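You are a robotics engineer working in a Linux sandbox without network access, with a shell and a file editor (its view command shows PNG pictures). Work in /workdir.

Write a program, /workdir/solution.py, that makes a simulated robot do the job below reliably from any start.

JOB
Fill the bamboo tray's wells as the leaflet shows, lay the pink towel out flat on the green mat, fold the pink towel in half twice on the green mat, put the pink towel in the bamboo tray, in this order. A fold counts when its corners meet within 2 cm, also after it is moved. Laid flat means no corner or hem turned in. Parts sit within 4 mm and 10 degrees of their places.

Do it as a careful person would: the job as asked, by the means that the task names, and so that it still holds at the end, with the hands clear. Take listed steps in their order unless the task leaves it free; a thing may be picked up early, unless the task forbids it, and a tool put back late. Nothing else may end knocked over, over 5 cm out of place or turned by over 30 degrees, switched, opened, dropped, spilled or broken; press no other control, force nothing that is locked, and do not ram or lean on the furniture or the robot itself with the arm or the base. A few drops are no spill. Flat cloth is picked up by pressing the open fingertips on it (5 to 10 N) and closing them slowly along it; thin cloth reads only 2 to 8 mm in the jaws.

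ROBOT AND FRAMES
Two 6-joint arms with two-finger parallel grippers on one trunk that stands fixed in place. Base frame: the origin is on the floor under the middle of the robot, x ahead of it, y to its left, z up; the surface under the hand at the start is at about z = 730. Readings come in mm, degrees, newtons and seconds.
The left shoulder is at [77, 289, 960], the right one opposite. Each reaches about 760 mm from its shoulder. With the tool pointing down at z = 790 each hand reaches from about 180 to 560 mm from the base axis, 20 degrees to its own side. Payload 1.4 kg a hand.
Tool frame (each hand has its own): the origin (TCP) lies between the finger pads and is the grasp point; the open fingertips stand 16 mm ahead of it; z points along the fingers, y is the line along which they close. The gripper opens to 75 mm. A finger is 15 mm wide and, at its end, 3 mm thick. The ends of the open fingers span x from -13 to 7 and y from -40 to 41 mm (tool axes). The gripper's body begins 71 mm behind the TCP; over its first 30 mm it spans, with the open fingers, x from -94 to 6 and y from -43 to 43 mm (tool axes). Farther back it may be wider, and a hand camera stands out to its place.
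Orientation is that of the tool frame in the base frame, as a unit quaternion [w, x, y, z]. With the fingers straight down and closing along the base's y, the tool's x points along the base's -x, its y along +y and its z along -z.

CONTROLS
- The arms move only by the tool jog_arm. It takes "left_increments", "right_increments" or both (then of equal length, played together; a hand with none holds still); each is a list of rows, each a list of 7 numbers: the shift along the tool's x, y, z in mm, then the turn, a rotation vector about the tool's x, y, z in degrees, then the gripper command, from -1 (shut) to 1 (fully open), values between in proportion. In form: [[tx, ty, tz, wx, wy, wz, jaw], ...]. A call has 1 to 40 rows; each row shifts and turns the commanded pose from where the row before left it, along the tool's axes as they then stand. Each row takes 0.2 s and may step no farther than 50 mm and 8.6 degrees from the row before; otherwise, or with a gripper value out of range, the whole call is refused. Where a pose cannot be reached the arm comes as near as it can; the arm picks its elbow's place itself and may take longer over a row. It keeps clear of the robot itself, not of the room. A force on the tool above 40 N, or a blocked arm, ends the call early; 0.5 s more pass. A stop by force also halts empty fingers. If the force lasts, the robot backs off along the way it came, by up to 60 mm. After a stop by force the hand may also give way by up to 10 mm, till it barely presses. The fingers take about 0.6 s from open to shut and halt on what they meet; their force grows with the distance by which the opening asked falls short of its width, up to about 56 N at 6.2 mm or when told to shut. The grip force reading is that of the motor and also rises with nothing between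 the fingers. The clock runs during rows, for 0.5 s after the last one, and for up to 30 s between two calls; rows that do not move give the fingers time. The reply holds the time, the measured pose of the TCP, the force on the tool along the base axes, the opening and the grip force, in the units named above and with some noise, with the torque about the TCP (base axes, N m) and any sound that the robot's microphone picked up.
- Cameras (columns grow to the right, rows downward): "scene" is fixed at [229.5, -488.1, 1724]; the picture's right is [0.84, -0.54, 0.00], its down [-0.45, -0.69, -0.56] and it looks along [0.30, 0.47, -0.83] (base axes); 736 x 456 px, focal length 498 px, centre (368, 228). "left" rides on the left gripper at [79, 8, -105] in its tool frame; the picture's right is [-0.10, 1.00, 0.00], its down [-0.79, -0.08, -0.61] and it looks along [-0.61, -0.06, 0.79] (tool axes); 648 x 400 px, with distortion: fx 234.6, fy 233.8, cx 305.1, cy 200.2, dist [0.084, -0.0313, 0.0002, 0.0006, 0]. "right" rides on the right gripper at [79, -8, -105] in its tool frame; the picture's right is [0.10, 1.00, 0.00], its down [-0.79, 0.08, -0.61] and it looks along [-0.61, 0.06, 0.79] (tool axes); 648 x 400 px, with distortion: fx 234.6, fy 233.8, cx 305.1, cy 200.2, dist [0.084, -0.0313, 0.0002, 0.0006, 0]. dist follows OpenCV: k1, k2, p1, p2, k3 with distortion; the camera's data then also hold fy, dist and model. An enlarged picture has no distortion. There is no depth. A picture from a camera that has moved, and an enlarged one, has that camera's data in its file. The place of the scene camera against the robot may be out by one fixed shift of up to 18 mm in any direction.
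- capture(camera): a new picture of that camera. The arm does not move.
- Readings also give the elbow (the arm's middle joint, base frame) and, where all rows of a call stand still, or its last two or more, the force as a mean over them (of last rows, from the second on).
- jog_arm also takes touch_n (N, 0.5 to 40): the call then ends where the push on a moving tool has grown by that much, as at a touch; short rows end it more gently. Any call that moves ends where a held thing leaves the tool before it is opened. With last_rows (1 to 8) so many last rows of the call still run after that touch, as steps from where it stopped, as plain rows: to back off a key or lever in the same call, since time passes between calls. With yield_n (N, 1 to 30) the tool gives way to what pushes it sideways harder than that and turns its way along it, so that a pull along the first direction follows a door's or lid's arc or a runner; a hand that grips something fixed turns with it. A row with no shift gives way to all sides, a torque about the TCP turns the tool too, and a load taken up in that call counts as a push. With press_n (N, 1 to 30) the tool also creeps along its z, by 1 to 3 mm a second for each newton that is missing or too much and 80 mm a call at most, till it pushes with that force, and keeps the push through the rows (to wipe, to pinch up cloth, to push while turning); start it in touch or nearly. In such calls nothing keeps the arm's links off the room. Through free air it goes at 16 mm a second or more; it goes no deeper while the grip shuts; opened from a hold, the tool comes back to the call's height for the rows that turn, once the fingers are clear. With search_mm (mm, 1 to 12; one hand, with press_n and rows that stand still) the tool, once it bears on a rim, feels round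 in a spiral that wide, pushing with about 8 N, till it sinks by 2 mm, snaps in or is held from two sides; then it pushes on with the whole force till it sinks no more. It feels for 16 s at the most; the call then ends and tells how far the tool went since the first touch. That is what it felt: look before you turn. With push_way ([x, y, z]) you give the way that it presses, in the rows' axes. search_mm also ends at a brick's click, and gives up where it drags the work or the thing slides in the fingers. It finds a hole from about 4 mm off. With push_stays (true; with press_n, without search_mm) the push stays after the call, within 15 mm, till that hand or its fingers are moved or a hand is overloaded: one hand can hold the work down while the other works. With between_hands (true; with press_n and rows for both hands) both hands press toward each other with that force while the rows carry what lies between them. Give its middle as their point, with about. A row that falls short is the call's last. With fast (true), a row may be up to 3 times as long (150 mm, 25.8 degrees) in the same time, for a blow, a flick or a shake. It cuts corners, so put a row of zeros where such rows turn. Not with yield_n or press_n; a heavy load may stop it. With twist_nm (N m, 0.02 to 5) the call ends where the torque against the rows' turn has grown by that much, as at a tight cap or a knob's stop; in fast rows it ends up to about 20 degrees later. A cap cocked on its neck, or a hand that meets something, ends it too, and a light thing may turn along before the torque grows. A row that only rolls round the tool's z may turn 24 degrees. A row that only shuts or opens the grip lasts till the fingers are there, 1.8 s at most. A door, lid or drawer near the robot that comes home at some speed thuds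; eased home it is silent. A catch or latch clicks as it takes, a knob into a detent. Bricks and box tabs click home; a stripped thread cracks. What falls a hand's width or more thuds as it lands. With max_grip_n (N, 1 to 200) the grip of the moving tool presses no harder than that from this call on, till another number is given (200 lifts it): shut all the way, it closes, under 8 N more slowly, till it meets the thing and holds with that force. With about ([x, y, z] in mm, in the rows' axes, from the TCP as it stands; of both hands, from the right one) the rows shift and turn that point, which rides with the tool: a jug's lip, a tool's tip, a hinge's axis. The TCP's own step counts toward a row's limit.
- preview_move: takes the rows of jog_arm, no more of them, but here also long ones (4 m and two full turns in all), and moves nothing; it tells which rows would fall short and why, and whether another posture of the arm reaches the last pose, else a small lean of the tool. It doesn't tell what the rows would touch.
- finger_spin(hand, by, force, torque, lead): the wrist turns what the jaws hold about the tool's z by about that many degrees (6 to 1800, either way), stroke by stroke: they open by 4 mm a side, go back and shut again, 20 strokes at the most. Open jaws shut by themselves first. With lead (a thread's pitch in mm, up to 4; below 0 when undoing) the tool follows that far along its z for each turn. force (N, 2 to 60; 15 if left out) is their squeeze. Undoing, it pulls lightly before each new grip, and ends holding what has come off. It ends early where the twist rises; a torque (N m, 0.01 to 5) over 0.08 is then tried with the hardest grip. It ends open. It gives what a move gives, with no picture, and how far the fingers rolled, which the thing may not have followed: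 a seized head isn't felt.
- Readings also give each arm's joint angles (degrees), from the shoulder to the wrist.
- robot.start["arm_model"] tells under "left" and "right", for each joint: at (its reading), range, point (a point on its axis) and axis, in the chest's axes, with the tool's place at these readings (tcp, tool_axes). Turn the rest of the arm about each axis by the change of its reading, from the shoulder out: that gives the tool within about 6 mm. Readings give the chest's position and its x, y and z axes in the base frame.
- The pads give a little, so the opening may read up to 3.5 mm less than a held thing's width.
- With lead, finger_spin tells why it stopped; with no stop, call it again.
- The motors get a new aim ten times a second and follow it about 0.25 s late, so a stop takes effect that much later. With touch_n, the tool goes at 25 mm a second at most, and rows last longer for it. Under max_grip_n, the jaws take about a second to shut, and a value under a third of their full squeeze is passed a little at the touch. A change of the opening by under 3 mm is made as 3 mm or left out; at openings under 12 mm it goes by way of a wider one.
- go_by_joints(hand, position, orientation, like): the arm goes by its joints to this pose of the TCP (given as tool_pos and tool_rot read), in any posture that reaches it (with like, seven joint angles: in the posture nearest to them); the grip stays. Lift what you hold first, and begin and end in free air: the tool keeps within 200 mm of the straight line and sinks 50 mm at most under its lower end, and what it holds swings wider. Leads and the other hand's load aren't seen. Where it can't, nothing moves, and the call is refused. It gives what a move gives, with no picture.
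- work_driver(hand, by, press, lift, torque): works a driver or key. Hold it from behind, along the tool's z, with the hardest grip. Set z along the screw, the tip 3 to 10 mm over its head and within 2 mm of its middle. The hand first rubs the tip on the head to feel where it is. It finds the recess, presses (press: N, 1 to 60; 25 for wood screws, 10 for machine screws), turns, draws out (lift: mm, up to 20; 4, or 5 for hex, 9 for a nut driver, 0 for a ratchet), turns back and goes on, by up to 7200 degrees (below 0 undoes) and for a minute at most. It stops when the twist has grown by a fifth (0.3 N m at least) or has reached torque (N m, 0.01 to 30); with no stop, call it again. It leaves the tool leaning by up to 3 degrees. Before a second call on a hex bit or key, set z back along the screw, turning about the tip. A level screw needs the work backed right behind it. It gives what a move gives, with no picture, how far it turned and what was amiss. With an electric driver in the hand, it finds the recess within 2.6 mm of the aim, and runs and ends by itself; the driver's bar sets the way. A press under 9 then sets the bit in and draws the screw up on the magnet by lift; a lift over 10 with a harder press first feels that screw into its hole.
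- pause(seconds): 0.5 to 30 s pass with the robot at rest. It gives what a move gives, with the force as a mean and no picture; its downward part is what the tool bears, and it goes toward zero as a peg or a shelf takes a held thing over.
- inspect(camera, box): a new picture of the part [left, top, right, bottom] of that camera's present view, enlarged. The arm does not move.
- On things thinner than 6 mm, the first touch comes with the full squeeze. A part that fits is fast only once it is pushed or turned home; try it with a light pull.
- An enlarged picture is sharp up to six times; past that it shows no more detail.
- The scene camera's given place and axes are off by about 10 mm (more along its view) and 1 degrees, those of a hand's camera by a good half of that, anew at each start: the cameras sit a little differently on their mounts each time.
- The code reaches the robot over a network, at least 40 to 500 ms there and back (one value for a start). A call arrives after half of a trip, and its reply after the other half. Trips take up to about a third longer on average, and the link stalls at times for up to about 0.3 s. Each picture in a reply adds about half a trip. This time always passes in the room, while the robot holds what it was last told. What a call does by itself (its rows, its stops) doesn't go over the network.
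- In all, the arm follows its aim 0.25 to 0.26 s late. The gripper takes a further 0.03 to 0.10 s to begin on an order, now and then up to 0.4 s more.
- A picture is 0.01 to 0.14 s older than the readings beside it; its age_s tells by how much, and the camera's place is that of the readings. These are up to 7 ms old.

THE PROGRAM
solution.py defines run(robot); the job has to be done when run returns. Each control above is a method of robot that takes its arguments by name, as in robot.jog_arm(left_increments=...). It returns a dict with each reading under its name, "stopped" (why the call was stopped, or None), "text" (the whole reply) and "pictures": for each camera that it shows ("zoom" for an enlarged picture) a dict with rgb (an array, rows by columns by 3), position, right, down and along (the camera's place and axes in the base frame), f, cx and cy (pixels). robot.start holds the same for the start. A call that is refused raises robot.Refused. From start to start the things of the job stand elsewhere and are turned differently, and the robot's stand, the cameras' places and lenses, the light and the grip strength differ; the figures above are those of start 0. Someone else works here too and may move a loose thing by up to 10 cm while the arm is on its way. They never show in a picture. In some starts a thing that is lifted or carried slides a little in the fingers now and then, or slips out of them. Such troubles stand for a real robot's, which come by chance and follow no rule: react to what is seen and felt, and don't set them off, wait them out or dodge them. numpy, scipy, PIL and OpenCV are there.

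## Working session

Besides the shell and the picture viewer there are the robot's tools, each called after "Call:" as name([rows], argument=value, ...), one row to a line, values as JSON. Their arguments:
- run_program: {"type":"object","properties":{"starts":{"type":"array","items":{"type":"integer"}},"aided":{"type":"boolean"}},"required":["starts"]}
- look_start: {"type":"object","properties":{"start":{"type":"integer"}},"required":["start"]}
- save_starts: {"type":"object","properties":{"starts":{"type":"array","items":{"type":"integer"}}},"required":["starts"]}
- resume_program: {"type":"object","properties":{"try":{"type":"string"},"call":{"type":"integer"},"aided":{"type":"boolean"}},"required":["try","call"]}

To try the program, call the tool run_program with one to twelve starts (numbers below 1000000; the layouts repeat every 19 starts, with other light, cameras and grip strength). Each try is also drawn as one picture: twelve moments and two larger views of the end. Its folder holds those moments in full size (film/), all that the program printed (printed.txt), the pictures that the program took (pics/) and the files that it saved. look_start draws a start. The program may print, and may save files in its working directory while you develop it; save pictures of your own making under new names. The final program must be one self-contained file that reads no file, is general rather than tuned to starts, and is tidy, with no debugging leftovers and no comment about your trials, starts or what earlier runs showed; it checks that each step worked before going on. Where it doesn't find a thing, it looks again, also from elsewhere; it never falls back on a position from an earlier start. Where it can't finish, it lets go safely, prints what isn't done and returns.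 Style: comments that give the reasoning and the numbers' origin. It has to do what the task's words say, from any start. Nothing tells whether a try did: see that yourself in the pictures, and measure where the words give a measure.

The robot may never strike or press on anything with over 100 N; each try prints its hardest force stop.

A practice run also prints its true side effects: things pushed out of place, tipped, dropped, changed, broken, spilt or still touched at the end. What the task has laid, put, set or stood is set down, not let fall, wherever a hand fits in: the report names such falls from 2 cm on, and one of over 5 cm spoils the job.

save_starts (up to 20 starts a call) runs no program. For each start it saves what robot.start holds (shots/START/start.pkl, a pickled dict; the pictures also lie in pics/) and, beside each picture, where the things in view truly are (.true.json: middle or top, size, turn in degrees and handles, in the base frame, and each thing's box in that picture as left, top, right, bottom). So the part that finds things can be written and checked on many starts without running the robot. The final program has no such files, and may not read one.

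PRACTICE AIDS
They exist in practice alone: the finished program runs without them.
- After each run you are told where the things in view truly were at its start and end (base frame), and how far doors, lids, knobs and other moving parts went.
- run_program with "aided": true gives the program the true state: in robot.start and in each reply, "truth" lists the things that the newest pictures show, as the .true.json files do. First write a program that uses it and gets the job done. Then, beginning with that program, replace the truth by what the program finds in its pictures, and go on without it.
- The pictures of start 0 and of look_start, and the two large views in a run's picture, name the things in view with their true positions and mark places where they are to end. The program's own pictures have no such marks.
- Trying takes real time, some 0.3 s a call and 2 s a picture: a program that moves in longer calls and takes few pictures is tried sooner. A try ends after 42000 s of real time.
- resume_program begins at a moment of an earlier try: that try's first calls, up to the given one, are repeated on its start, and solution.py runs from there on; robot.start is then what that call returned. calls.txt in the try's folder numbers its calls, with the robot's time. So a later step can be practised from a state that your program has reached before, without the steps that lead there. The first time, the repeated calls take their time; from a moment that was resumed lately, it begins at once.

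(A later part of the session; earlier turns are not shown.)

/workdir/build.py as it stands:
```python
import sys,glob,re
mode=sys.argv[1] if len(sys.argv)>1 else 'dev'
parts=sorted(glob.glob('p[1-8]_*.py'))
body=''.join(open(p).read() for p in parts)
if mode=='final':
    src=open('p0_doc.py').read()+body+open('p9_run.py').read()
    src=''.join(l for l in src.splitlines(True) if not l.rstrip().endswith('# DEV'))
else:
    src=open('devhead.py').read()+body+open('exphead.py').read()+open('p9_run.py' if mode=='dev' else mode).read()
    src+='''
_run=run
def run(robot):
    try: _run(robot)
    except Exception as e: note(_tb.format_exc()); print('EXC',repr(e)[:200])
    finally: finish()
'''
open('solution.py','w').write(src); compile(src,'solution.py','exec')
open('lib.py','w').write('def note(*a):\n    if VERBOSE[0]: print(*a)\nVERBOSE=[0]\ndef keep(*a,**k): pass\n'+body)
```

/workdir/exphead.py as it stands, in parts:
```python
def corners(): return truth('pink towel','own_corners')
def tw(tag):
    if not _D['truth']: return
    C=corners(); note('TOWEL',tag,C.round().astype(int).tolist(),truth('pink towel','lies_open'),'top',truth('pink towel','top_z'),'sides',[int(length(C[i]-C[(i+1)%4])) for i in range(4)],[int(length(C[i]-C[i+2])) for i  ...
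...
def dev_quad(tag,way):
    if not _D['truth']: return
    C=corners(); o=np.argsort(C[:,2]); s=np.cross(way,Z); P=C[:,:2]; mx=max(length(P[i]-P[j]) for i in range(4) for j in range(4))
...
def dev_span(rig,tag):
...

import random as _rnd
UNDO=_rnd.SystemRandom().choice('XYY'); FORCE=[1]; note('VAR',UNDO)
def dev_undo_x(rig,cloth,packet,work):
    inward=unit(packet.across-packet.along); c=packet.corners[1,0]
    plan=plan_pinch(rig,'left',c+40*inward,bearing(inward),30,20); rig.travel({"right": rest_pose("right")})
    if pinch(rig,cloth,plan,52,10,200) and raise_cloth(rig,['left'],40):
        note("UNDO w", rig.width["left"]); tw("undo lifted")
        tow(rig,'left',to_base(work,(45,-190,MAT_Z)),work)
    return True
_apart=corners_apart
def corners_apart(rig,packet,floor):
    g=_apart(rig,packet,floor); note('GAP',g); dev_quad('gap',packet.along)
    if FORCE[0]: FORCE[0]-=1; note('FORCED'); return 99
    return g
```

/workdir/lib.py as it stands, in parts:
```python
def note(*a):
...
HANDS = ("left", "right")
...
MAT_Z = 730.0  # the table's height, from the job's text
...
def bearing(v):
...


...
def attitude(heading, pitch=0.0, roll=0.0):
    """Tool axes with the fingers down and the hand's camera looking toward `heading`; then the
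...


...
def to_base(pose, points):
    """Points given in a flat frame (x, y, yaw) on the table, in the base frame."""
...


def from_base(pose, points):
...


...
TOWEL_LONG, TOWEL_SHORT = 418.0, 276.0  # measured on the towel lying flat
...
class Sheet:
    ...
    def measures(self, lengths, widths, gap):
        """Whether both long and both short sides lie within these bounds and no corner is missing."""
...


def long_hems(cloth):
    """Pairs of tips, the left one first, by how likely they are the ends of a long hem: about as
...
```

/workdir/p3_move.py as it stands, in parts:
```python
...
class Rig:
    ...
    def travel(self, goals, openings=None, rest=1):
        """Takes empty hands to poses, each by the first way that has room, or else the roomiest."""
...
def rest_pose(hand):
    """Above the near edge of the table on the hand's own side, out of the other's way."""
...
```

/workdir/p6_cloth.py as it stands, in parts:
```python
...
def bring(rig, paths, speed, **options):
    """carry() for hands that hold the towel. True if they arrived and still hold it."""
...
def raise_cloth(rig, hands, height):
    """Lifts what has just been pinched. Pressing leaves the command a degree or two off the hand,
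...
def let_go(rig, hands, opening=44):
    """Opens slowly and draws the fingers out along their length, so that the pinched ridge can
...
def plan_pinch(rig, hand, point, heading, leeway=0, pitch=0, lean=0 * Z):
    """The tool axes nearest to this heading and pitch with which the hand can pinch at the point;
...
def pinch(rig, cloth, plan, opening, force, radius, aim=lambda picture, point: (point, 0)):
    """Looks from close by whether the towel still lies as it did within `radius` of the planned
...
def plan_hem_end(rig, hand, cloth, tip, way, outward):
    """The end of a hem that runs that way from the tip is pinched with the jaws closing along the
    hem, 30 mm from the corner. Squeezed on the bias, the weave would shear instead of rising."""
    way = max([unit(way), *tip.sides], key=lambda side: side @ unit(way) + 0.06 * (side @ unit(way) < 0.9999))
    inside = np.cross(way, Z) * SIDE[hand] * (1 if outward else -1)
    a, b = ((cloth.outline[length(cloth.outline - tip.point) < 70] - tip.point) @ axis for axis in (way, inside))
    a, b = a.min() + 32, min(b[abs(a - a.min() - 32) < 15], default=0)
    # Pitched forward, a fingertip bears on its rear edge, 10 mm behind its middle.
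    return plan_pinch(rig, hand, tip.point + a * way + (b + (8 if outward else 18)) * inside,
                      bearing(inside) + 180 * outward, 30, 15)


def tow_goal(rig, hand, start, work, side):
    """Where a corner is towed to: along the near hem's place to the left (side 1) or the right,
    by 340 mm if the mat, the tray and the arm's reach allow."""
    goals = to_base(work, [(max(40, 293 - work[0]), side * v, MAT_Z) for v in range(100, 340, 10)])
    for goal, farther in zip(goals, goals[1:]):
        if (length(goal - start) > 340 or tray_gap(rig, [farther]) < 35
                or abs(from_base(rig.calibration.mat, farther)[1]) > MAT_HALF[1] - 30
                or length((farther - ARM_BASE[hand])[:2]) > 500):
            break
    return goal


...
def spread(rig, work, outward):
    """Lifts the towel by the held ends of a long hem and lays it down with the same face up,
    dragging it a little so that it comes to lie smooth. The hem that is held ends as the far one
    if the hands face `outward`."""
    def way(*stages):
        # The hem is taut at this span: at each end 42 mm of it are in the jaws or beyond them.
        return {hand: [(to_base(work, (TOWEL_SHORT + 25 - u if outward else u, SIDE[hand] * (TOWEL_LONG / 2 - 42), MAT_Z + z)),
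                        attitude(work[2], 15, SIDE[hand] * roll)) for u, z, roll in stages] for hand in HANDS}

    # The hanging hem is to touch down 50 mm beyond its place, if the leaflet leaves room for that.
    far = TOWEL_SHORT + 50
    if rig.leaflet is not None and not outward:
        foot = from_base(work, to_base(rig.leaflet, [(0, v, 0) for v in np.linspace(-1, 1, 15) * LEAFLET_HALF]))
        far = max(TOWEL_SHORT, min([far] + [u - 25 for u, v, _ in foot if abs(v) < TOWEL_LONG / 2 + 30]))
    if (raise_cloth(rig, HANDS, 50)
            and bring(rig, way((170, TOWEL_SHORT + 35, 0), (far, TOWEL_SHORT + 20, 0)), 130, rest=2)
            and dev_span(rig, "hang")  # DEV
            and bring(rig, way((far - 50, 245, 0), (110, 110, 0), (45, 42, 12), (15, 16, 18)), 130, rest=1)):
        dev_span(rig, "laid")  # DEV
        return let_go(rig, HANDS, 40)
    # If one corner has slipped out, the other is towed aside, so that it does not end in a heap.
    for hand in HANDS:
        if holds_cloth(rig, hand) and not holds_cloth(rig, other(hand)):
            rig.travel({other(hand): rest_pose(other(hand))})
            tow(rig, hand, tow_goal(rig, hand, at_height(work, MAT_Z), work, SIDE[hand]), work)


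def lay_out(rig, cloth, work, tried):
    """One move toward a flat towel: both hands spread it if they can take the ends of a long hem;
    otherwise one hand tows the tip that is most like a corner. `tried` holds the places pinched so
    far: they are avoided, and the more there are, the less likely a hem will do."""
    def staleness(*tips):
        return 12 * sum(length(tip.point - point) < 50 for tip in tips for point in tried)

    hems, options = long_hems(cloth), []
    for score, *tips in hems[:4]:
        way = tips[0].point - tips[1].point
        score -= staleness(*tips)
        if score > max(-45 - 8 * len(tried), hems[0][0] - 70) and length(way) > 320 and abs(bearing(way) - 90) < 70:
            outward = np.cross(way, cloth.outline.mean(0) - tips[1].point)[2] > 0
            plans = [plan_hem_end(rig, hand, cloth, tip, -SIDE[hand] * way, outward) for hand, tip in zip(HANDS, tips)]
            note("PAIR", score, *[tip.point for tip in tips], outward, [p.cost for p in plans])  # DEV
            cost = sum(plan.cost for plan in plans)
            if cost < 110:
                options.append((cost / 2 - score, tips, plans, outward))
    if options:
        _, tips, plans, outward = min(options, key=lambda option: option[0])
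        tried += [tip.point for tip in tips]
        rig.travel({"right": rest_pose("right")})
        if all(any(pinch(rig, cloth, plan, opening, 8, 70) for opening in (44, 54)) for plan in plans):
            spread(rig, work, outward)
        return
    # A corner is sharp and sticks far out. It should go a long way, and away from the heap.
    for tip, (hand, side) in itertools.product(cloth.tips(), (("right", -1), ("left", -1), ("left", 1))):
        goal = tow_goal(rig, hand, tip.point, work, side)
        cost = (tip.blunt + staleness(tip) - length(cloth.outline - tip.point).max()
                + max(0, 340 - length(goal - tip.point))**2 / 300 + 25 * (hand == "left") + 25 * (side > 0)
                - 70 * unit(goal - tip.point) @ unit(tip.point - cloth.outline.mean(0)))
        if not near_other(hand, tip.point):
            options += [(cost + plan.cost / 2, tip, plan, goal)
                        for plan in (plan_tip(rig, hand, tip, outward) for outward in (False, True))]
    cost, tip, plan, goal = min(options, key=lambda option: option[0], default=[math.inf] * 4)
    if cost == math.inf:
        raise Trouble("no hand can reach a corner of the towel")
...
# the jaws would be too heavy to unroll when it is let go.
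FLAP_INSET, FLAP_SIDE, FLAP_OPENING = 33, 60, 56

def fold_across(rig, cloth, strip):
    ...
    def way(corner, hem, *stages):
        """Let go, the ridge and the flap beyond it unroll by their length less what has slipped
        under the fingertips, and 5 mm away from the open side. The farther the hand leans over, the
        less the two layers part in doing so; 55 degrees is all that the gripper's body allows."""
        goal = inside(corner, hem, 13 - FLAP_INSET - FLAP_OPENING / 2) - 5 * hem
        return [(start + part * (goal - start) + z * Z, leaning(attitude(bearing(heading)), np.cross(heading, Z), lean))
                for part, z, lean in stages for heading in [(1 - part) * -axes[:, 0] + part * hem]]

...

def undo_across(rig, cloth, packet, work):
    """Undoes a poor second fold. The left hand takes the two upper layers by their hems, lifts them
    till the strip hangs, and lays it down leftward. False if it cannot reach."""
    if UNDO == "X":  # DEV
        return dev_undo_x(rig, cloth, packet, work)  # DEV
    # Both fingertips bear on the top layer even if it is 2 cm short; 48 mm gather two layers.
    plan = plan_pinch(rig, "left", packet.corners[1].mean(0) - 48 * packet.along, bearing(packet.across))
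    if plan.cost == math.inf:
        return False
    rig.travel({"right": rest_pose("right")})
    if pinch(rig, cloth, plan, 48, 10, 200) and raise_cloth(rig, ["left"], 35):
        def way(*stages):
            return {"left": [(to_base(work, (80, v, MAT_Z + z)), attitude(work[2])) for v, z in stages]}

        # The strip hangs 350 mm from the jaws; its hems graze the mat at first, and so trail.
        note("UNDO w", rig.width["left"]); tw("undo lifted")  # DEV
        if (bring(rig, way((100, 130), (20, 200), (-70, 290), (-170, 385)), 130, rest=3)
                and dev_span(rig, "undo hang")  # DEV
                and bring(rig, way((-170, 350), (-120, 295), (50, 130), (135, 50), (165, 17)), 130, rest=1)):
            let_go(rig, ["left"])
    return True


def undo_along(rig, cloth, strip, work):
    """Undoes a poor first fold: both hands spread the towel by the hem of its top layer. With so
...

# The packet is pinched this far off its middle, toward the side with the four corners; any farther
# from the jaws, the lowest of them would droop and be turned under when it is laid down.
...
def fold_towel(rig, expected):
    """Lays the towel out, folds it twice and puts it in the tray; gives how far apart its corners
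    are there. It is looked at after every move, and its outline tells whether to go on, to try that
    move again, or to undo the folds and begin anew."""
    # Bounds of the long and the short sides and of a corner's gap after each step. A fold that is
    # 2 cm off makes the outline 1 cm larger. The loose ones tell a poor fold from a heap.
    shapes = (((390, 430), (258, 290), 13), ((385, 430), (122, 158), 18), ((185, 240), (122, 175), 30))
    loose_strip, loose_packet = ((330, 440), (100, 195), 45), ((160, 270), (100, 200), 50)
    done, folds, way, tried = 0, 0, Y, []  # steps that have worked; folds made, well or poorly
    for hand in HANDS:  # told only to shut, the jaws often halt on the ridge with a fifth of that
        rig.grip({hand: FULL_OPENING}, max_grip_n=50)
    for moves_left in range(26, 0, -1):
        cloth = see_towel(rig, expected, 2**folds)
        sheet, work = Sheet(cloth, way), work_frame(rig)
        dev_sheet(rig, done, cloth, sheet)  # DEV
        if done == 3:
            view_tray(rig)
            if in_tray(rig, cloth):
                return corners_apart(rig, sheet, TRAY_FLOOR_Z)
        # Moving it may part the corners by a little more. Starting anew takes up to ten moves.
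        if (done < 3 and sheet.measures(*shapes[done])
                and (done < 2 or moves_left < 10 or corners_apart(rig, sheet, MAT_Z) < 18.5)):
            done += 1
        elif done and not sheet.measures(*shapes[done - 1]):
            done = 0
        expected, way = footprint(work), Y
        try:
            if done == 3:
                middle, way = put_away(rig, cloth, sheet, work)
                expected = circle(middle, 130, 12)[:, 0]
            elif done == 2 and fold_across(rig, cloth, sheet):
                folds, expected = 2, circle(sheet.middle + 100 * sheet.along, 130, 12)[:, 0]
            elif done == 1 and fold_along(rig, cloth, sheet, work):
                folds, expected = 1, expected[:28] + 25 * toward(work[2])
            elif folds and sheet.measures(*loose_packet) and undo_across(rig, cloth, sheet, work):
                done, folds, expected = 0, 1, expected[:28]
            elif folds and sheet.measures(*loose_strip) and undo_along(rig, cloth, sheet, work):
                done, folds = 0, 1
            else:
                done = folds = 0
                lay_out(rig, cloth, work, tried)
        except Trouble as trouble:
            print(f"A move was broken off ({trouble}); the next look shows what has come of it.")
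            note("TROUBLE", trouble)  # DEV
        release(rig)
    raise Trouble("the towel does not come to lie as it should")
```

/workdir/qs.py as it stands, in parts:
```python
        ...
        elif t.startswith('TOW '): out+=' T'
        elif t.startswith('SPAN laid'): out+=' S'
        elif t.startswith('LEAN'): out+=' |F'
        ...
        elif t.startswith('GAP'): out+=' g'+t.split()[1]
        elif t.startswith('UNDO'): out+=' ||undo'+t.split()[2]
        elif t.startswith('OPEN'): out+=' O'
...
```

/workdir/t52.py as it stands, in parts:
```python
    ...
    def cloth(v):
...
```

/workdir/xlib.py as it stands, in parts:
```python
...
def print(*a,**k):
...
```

View /workdir/v/c.png

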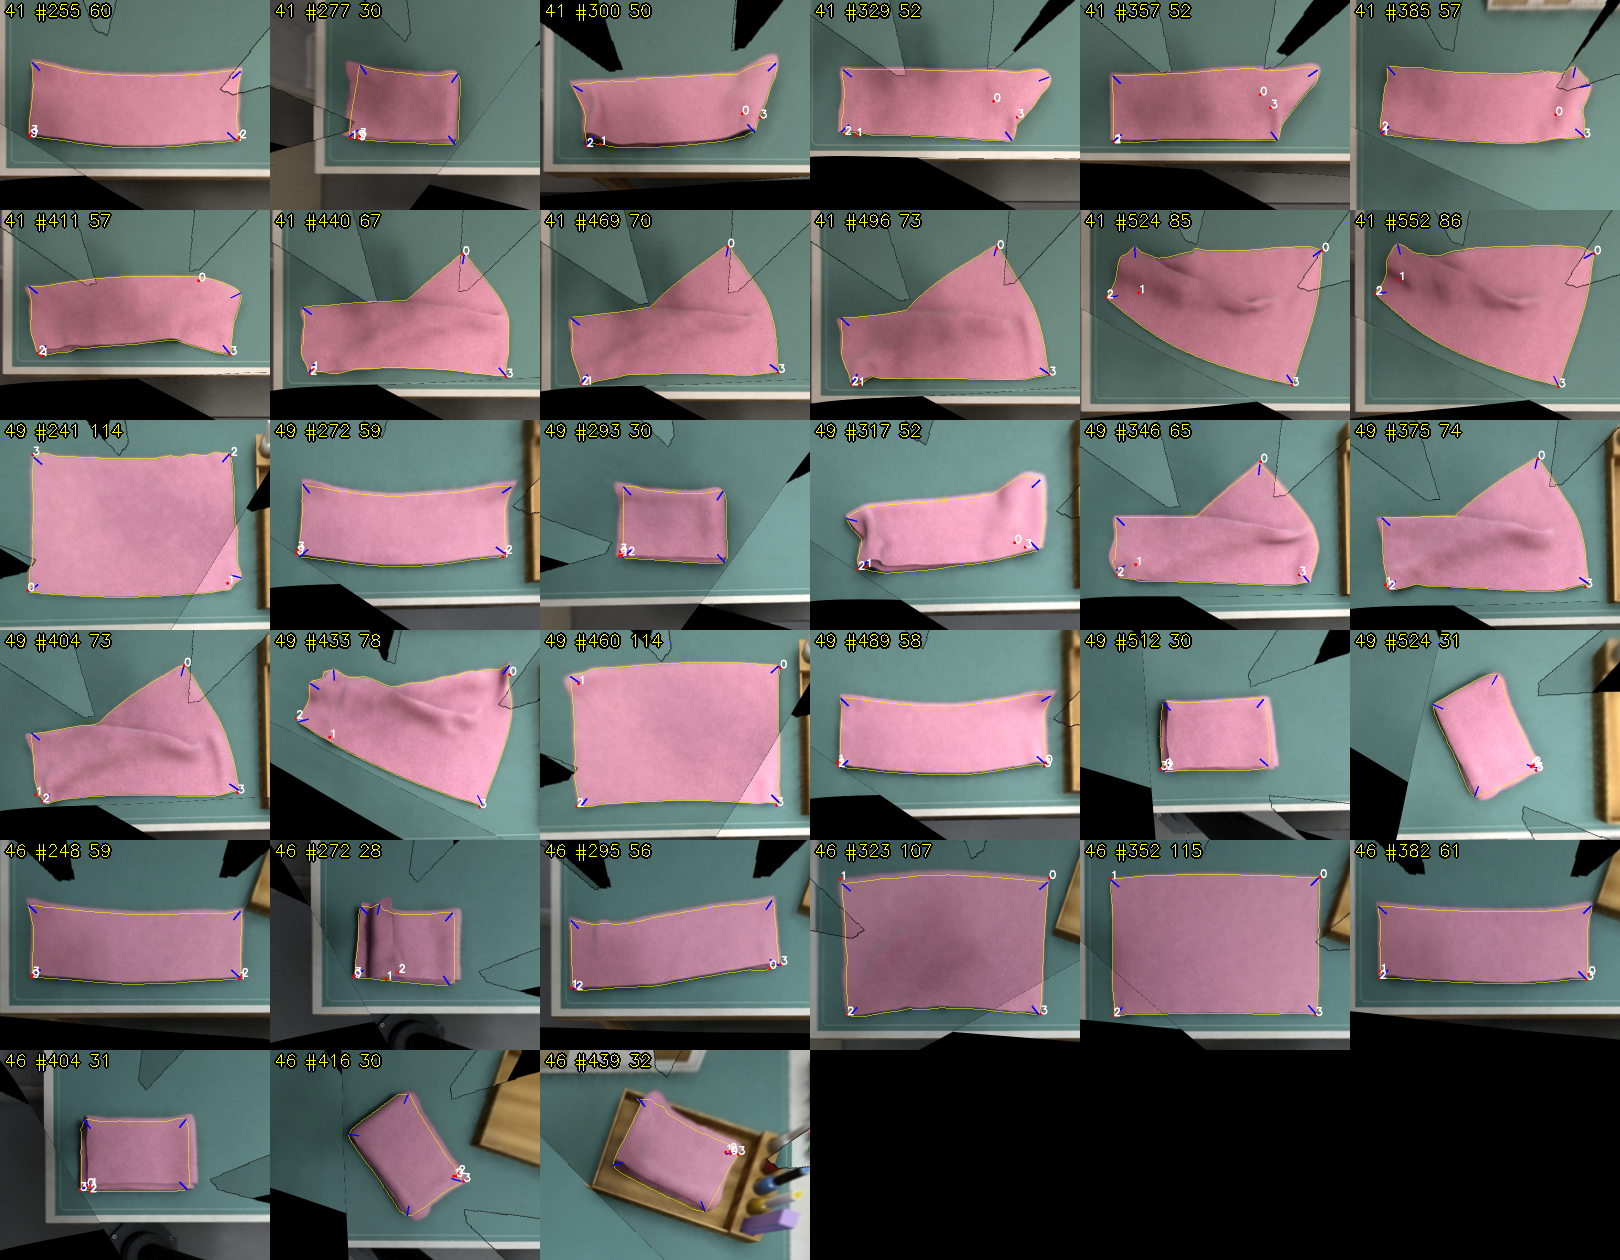

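View /workdir/v/b.png

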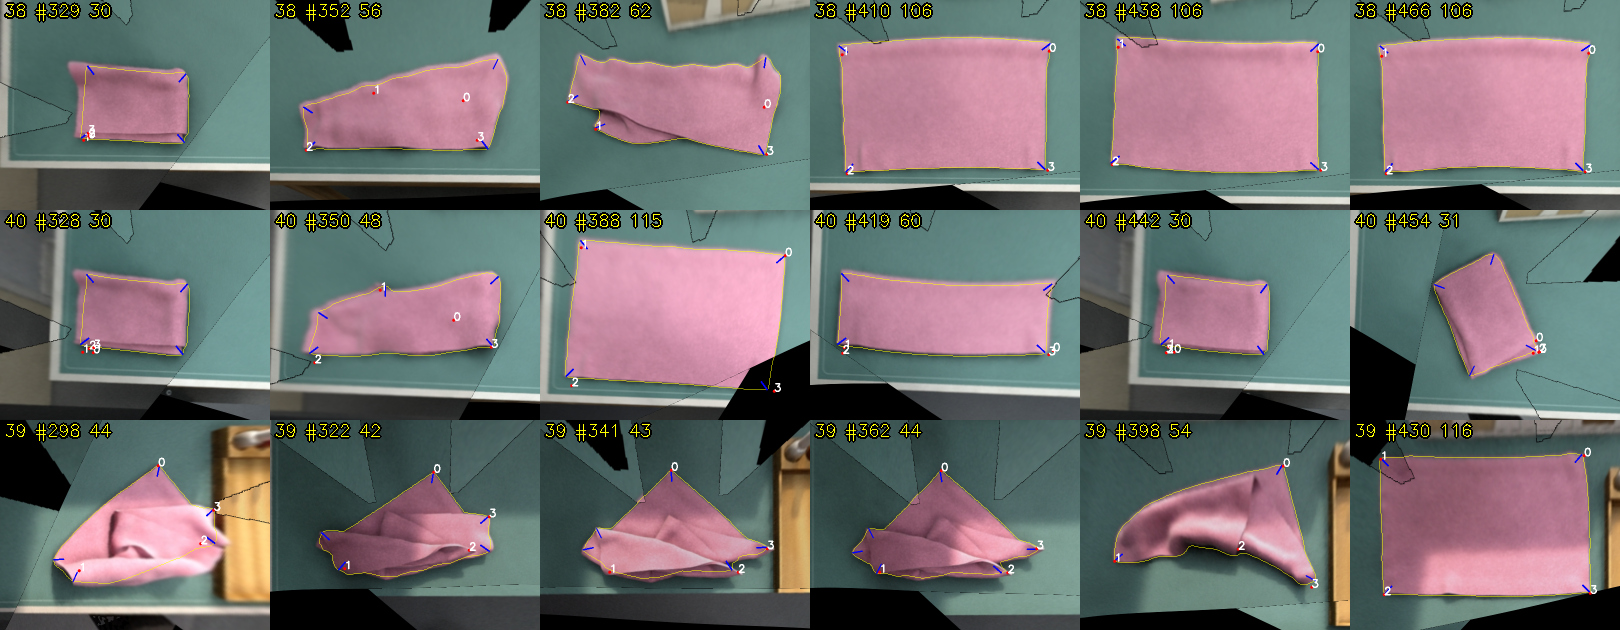

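```bash
cd /workdir; cp p6_cloth.py p6_101.txt; python - <<'E'
s=open('p6_cloth.py').read()
def rep(a,b,n=1):
    global s
    assert s.count(a)>=1,a
    s=s.replace(a,b,n)
# flip back to the earlier values
rep("FLAP_INSET, FLAP_SIDE, FLAP_OPENING = 33, 60, 56","FLAP_INSET, FLAP_SIDE, FLAP_OPENING = 30, 60, 54")
rep("13 - FLAP_INSET - FLAP_OPENING / 2) - 5 * hem","11.5 - FLAP_INSET - FLAP_OPENING / 2) - 1 * hem")
# bite
rep('''    a, b = a.min() + 32, min(b[abs(a - a.min() - 32) < 15], default=0)''','''    a, b = a.min() + BITE[0], min(b[abs(a - a.min() - BITE[0]) < 15], default=0)''')
rep("SIDE[hand] * (TOWEL_LONG / 2 - 42)","SIDE[hand] * (TOWEL_LONG / 2 - BITE[2])")
rep("for opening in (44, 54)) for plan in plans):\n            spread","for opening in BITE[1]) for plan in plans):\n            spread")
rep('''    if (raise_cloth(rig, HANDS, 50)
            and bring(rig, way((170, TOWEL_SHORT + 35, 0), (far, TOWEL_SHORT + 20, 0)), 130, rest=2)
            and dev_span(rig, "hang")  # DEV
            and bring(rig, way((far - 50, 245, 0), (110, 110, 0), (45, 42, 12), (15, 16, 18)), 130, rest=1)):''',
'''    note("SPREAD", outward, far, BITE, TOUCH[0])  # DEV
    if (raise_cloth(rig, HANDS, 50)
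            and bring(rig, way((170, TOWEL_SHORT + 35, 0), (far, TOWEL_SHORT + 20, 0)), 130, rest=2)
            and dev_span(rig, "hang")  # DEV
            and bring(rig, way(*dev_touch(far), (45, 42, 12), (15, 16, 18)), 130, rest=1)):''')
rep("def lay_out(rig, cloth, work, tried):","def lay_out(rig, cloth, work, tried, side=None):")
rep('''    hems, options = long_hems(cloth), []
''','''    hems, options = long_hems(cloth), []
    dev_choose()  # DEV
''')
rep("options.append((cost / 2 - score, tips, plans, outward))","options.append((cost / 2 - score - 300 * (outward == side), tips, plans, outward))")
rep("def tow_goal(rig, hand, start, work, side):","def tow_goal(rig, hand, start, work, side, inset=40):")
rep("[(max(40, 293 - work[0]), side * v, MAT_Z)","[(max(inset, 293 - work[0]), side * v, MAT_Z)")
rep('''        goal = tow_goal(rig, hand, tip.point, work, side)
        cost =''','''        goal = tow_goal(rig, hand, tip.point, work, side, np.clip(170 - from_base(work, cloth.outline.mean(0))[0], 40, 120))
        cost =''')
# undo
a=s.index("def undo_across"); b=s.index("# The packet is pinched this far")
s=s[:a]+'''def unfold(rig, cloth, packet, work):
    """Undoes both folds as far as one hand can. It takes the top layer alone by its hem, lifts it
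    till the towel hangs, and lays it down leftward. That leaves a long hem on top, on the robot's
    side. False if the hand cannot reach."""
    # Both fingertips bear on the top layer even if it is 2 cm short.
    plan = plan_pinch(rig, "left", packet.corners[1, 0] + UNDO[0] * packet.across - 40 * packet.along,
                      bearing(packet.across), 20)
    if plan.cost == math.inf:
        return False
    rig.travel({"right": rest_pose("right")})
    if any(pinch(rig, cloth, plan, opening, 7, 200) for opening in (30, 35, 42)) and raise_cloth(rig, ["left"], 35):
        def way(*stages):
            return {"left": [(to_base(work, (20 + UNDO[0], v, MAT_Z + z)), attitude(work[2])) for v, z in stages]}

        # The towel hangs 370 mm from the jaws; its hem grazes the mat at first, and so trails.
        note("UNDO w", rig.width["left"], UNDO); tw("undo lifted")  # DEV
        if (bring(rig, way((100, 130), (20, 200), (-70, 290), (-190, 400)), 130, rest=3)
                and dev_span(rig, "undo hang")  # DEV
                and bring(rig, way((-190, 370), (-90, 315), (50, 150), (140, 50), (175, 17)), 130, rest=1)):
            let_go(rig, ["left"])
    return True


'''+s[b:]
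rep('''            elif folds and sheet.measures(*loose_packet) and undo_across(rig, cloth, sheet, work):
                done, folds, expected = 0, 1, expected[:28]
            elif folds and sheet.measures(*loose_strip) and undo_along(rig, cloth, sheet, work):
                done, folds = 0, 1
            else:
                done = folds = 0
                lay_out(rig, cloth, work, tried)''','''            elif folds and sheet.measures(*loose_packet) and unfold(rig, cloth, sheet, work):
                done, folds, expected = 0, 1, expected[:28]
            else:
                lay_out(rig, cloth, work, tried, False if folds else dev_side())
                done = folds = 0''')
rep('''    loose_strip, loose_packet = ((330, 440), (100, 195), 45), ((160, 270), (100, 200), 50)''','''    loose_packet = (160, 270), (100, 200), 50''')
rep('''        if (done < 3 and sheet.measures(*shapes[done])
''','''        if (done < 3 and sheet.measures(*shapes[done])
                and dev_accept(done, tried)  # DEV
''')
rep("for moves_left in range(26, 0, -1):","for moves_left in range(MOVES, 0, -1):")
open('p6_cloth.py','w').write(s)

s=open('exphead.py').read()
a=s.index("import random as _rnd")
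s=s[:a]+'''import random as _rnd
_R=_rnd.SystemRandom(); FORCE=[2]; EXTRA=[2]; MOVES=24
BITE=[32,(44,54),42]; TOUCH=['old']; UNDO=[70]
def dev_choose():
    BITE[:]=_R.choice([[32,(44,54),42],[27,(34,44,54),35],[27,(34,44,54),35]]) if not _D.get('undone') else [27,(34,44,54),35]
    TOUCH[0]=_R.choice(['A','B'])
def dev_touch(far):
    if TOUCH[0]=='A': return (far,272,0),(far-120,212,0),(100,115,0)
    if TOUCH[0]=='B': return (far-5,262,0),(far-70,232,0),(105,115,0)
    return (far - 50, 245, 0), (110, 110, 0)
def dev_side(): return _D.pop('side',None)
def dev_accept(done,tried):
    if done==0:
        note('FLAT'); tried.clear(); _D['undone']=False
        if EXTRA[0]: EXTRA[0]-=1; _D['side']=bool(_R.random()<0.4); return False
    return True
_apart=corners_apart
def corners_apart(rig,packet,floor):
    g=_apart(rig,packet,floor); note('GAP',g); dev_quad('gap',packet.along)
    if FORCE[0]: FORCE[0]-=1; note('FORCED'); UNDO[0]=_R.choice([40,70]); _D['undone']=True; return 99
    return g
'''
open('exphead.py','w').write(s)
s=open('qs.py').read()
s=s.replace("elif t.startswith('SPAN laid'): out+=' S'","elif t.startswith('SPREAD'): out+=' '+('O' if 'True' in t else 'I')+('s' if '[27' in t else 'b')+t[-1]\n        elif t.startswith('FLAT'): out+='*'")
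s=s.replace("out+=' ||undo'+t.split()[2]","out+=' ||undo'+t.split()[2]+t.split()[3]")
open('qs.py','w').write(s)
E
python build.py dev; python -c "import ast,sys;print(sys.version)"; grep -n "def fold_towel" -A48 p6_cloth.py | tail -36
```

```text
3.13.15 (main, Aug  5 2026, 12:25:43) [GCC 15.3.0]
508-    for hand in HANDS:  # told only to shut, the jaws often halt on the ridge with a fifth of that
509-        rig.grip({hand: FULL_OPENING}, max_grip_n=50)
510-    for moves_left in range(MOVES, 0, -1):
511-        cloth = see_towel(rig, expected, 2**folds)
512-        sheet, work = Sheet(cloth, way), work_frame(rig)
513-        dev_sheet(rig, done, cloth, sheet)  # DEV
514-        if done == 3:
515-            view_tray(rig)
516-            if in_tray(rig, cloth):
517-                return corners_apart(rig, sheet, TRAY_FLOOR_Z)
518-        # Moving it may part the corners by a little more. Starting anew takes up to ten moves.
519-        if (done < 3 and sheet.measures(*shapes[done])
520-                and dev_accept(done, tried)  # DEV
521-                and (done < 2 or moves_left < 10 or corners_apart(rig, sheet, MAT_Z) < 18.5)):
522-            done += 1
523-        elif done and not sheet.measures(*shapes[done - 1]):
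524-            done = 0
525-        expected, way = footprint(work), Y
526-        try:
527-            if done == 3:
528-                middle, way = put_away(rig, cloth, sheet, work)
529-                expected = circle(middle, 130, 12)[:, 0]
530-            elif done == 2 and fold_across(rig, cloth, sheet):
531-                folds, expected = 2, circle(sheet.middle + 100 * sheet.along, 130, 12)[:, 0]
532-            elif done == 1 and fold_along(rig, cloth, sheet, work):
533-                folds, expected = 1, expected[:28] + 25 * toward(work[2])
534-            elif folds and sheet.measures(*loose_packet) and unfold(rig, cloth, sheet, work):
535-                done, folds, expected = 0, 1, expected[:28]
536-            else:
537-                lay_out(rig, cloth, work, tried, False if folds else dev_side())
538-                done = folds = 0
539-        except Trouble as trouble:
540-            print(f"A move was broken off ({trouble}); the next look shows what has come of it.")
541-            note("TROUBLE", trouble)  # DEV
542-        release(rig)
543-    raise Trouble("the towel does not come to lie as it should")
```

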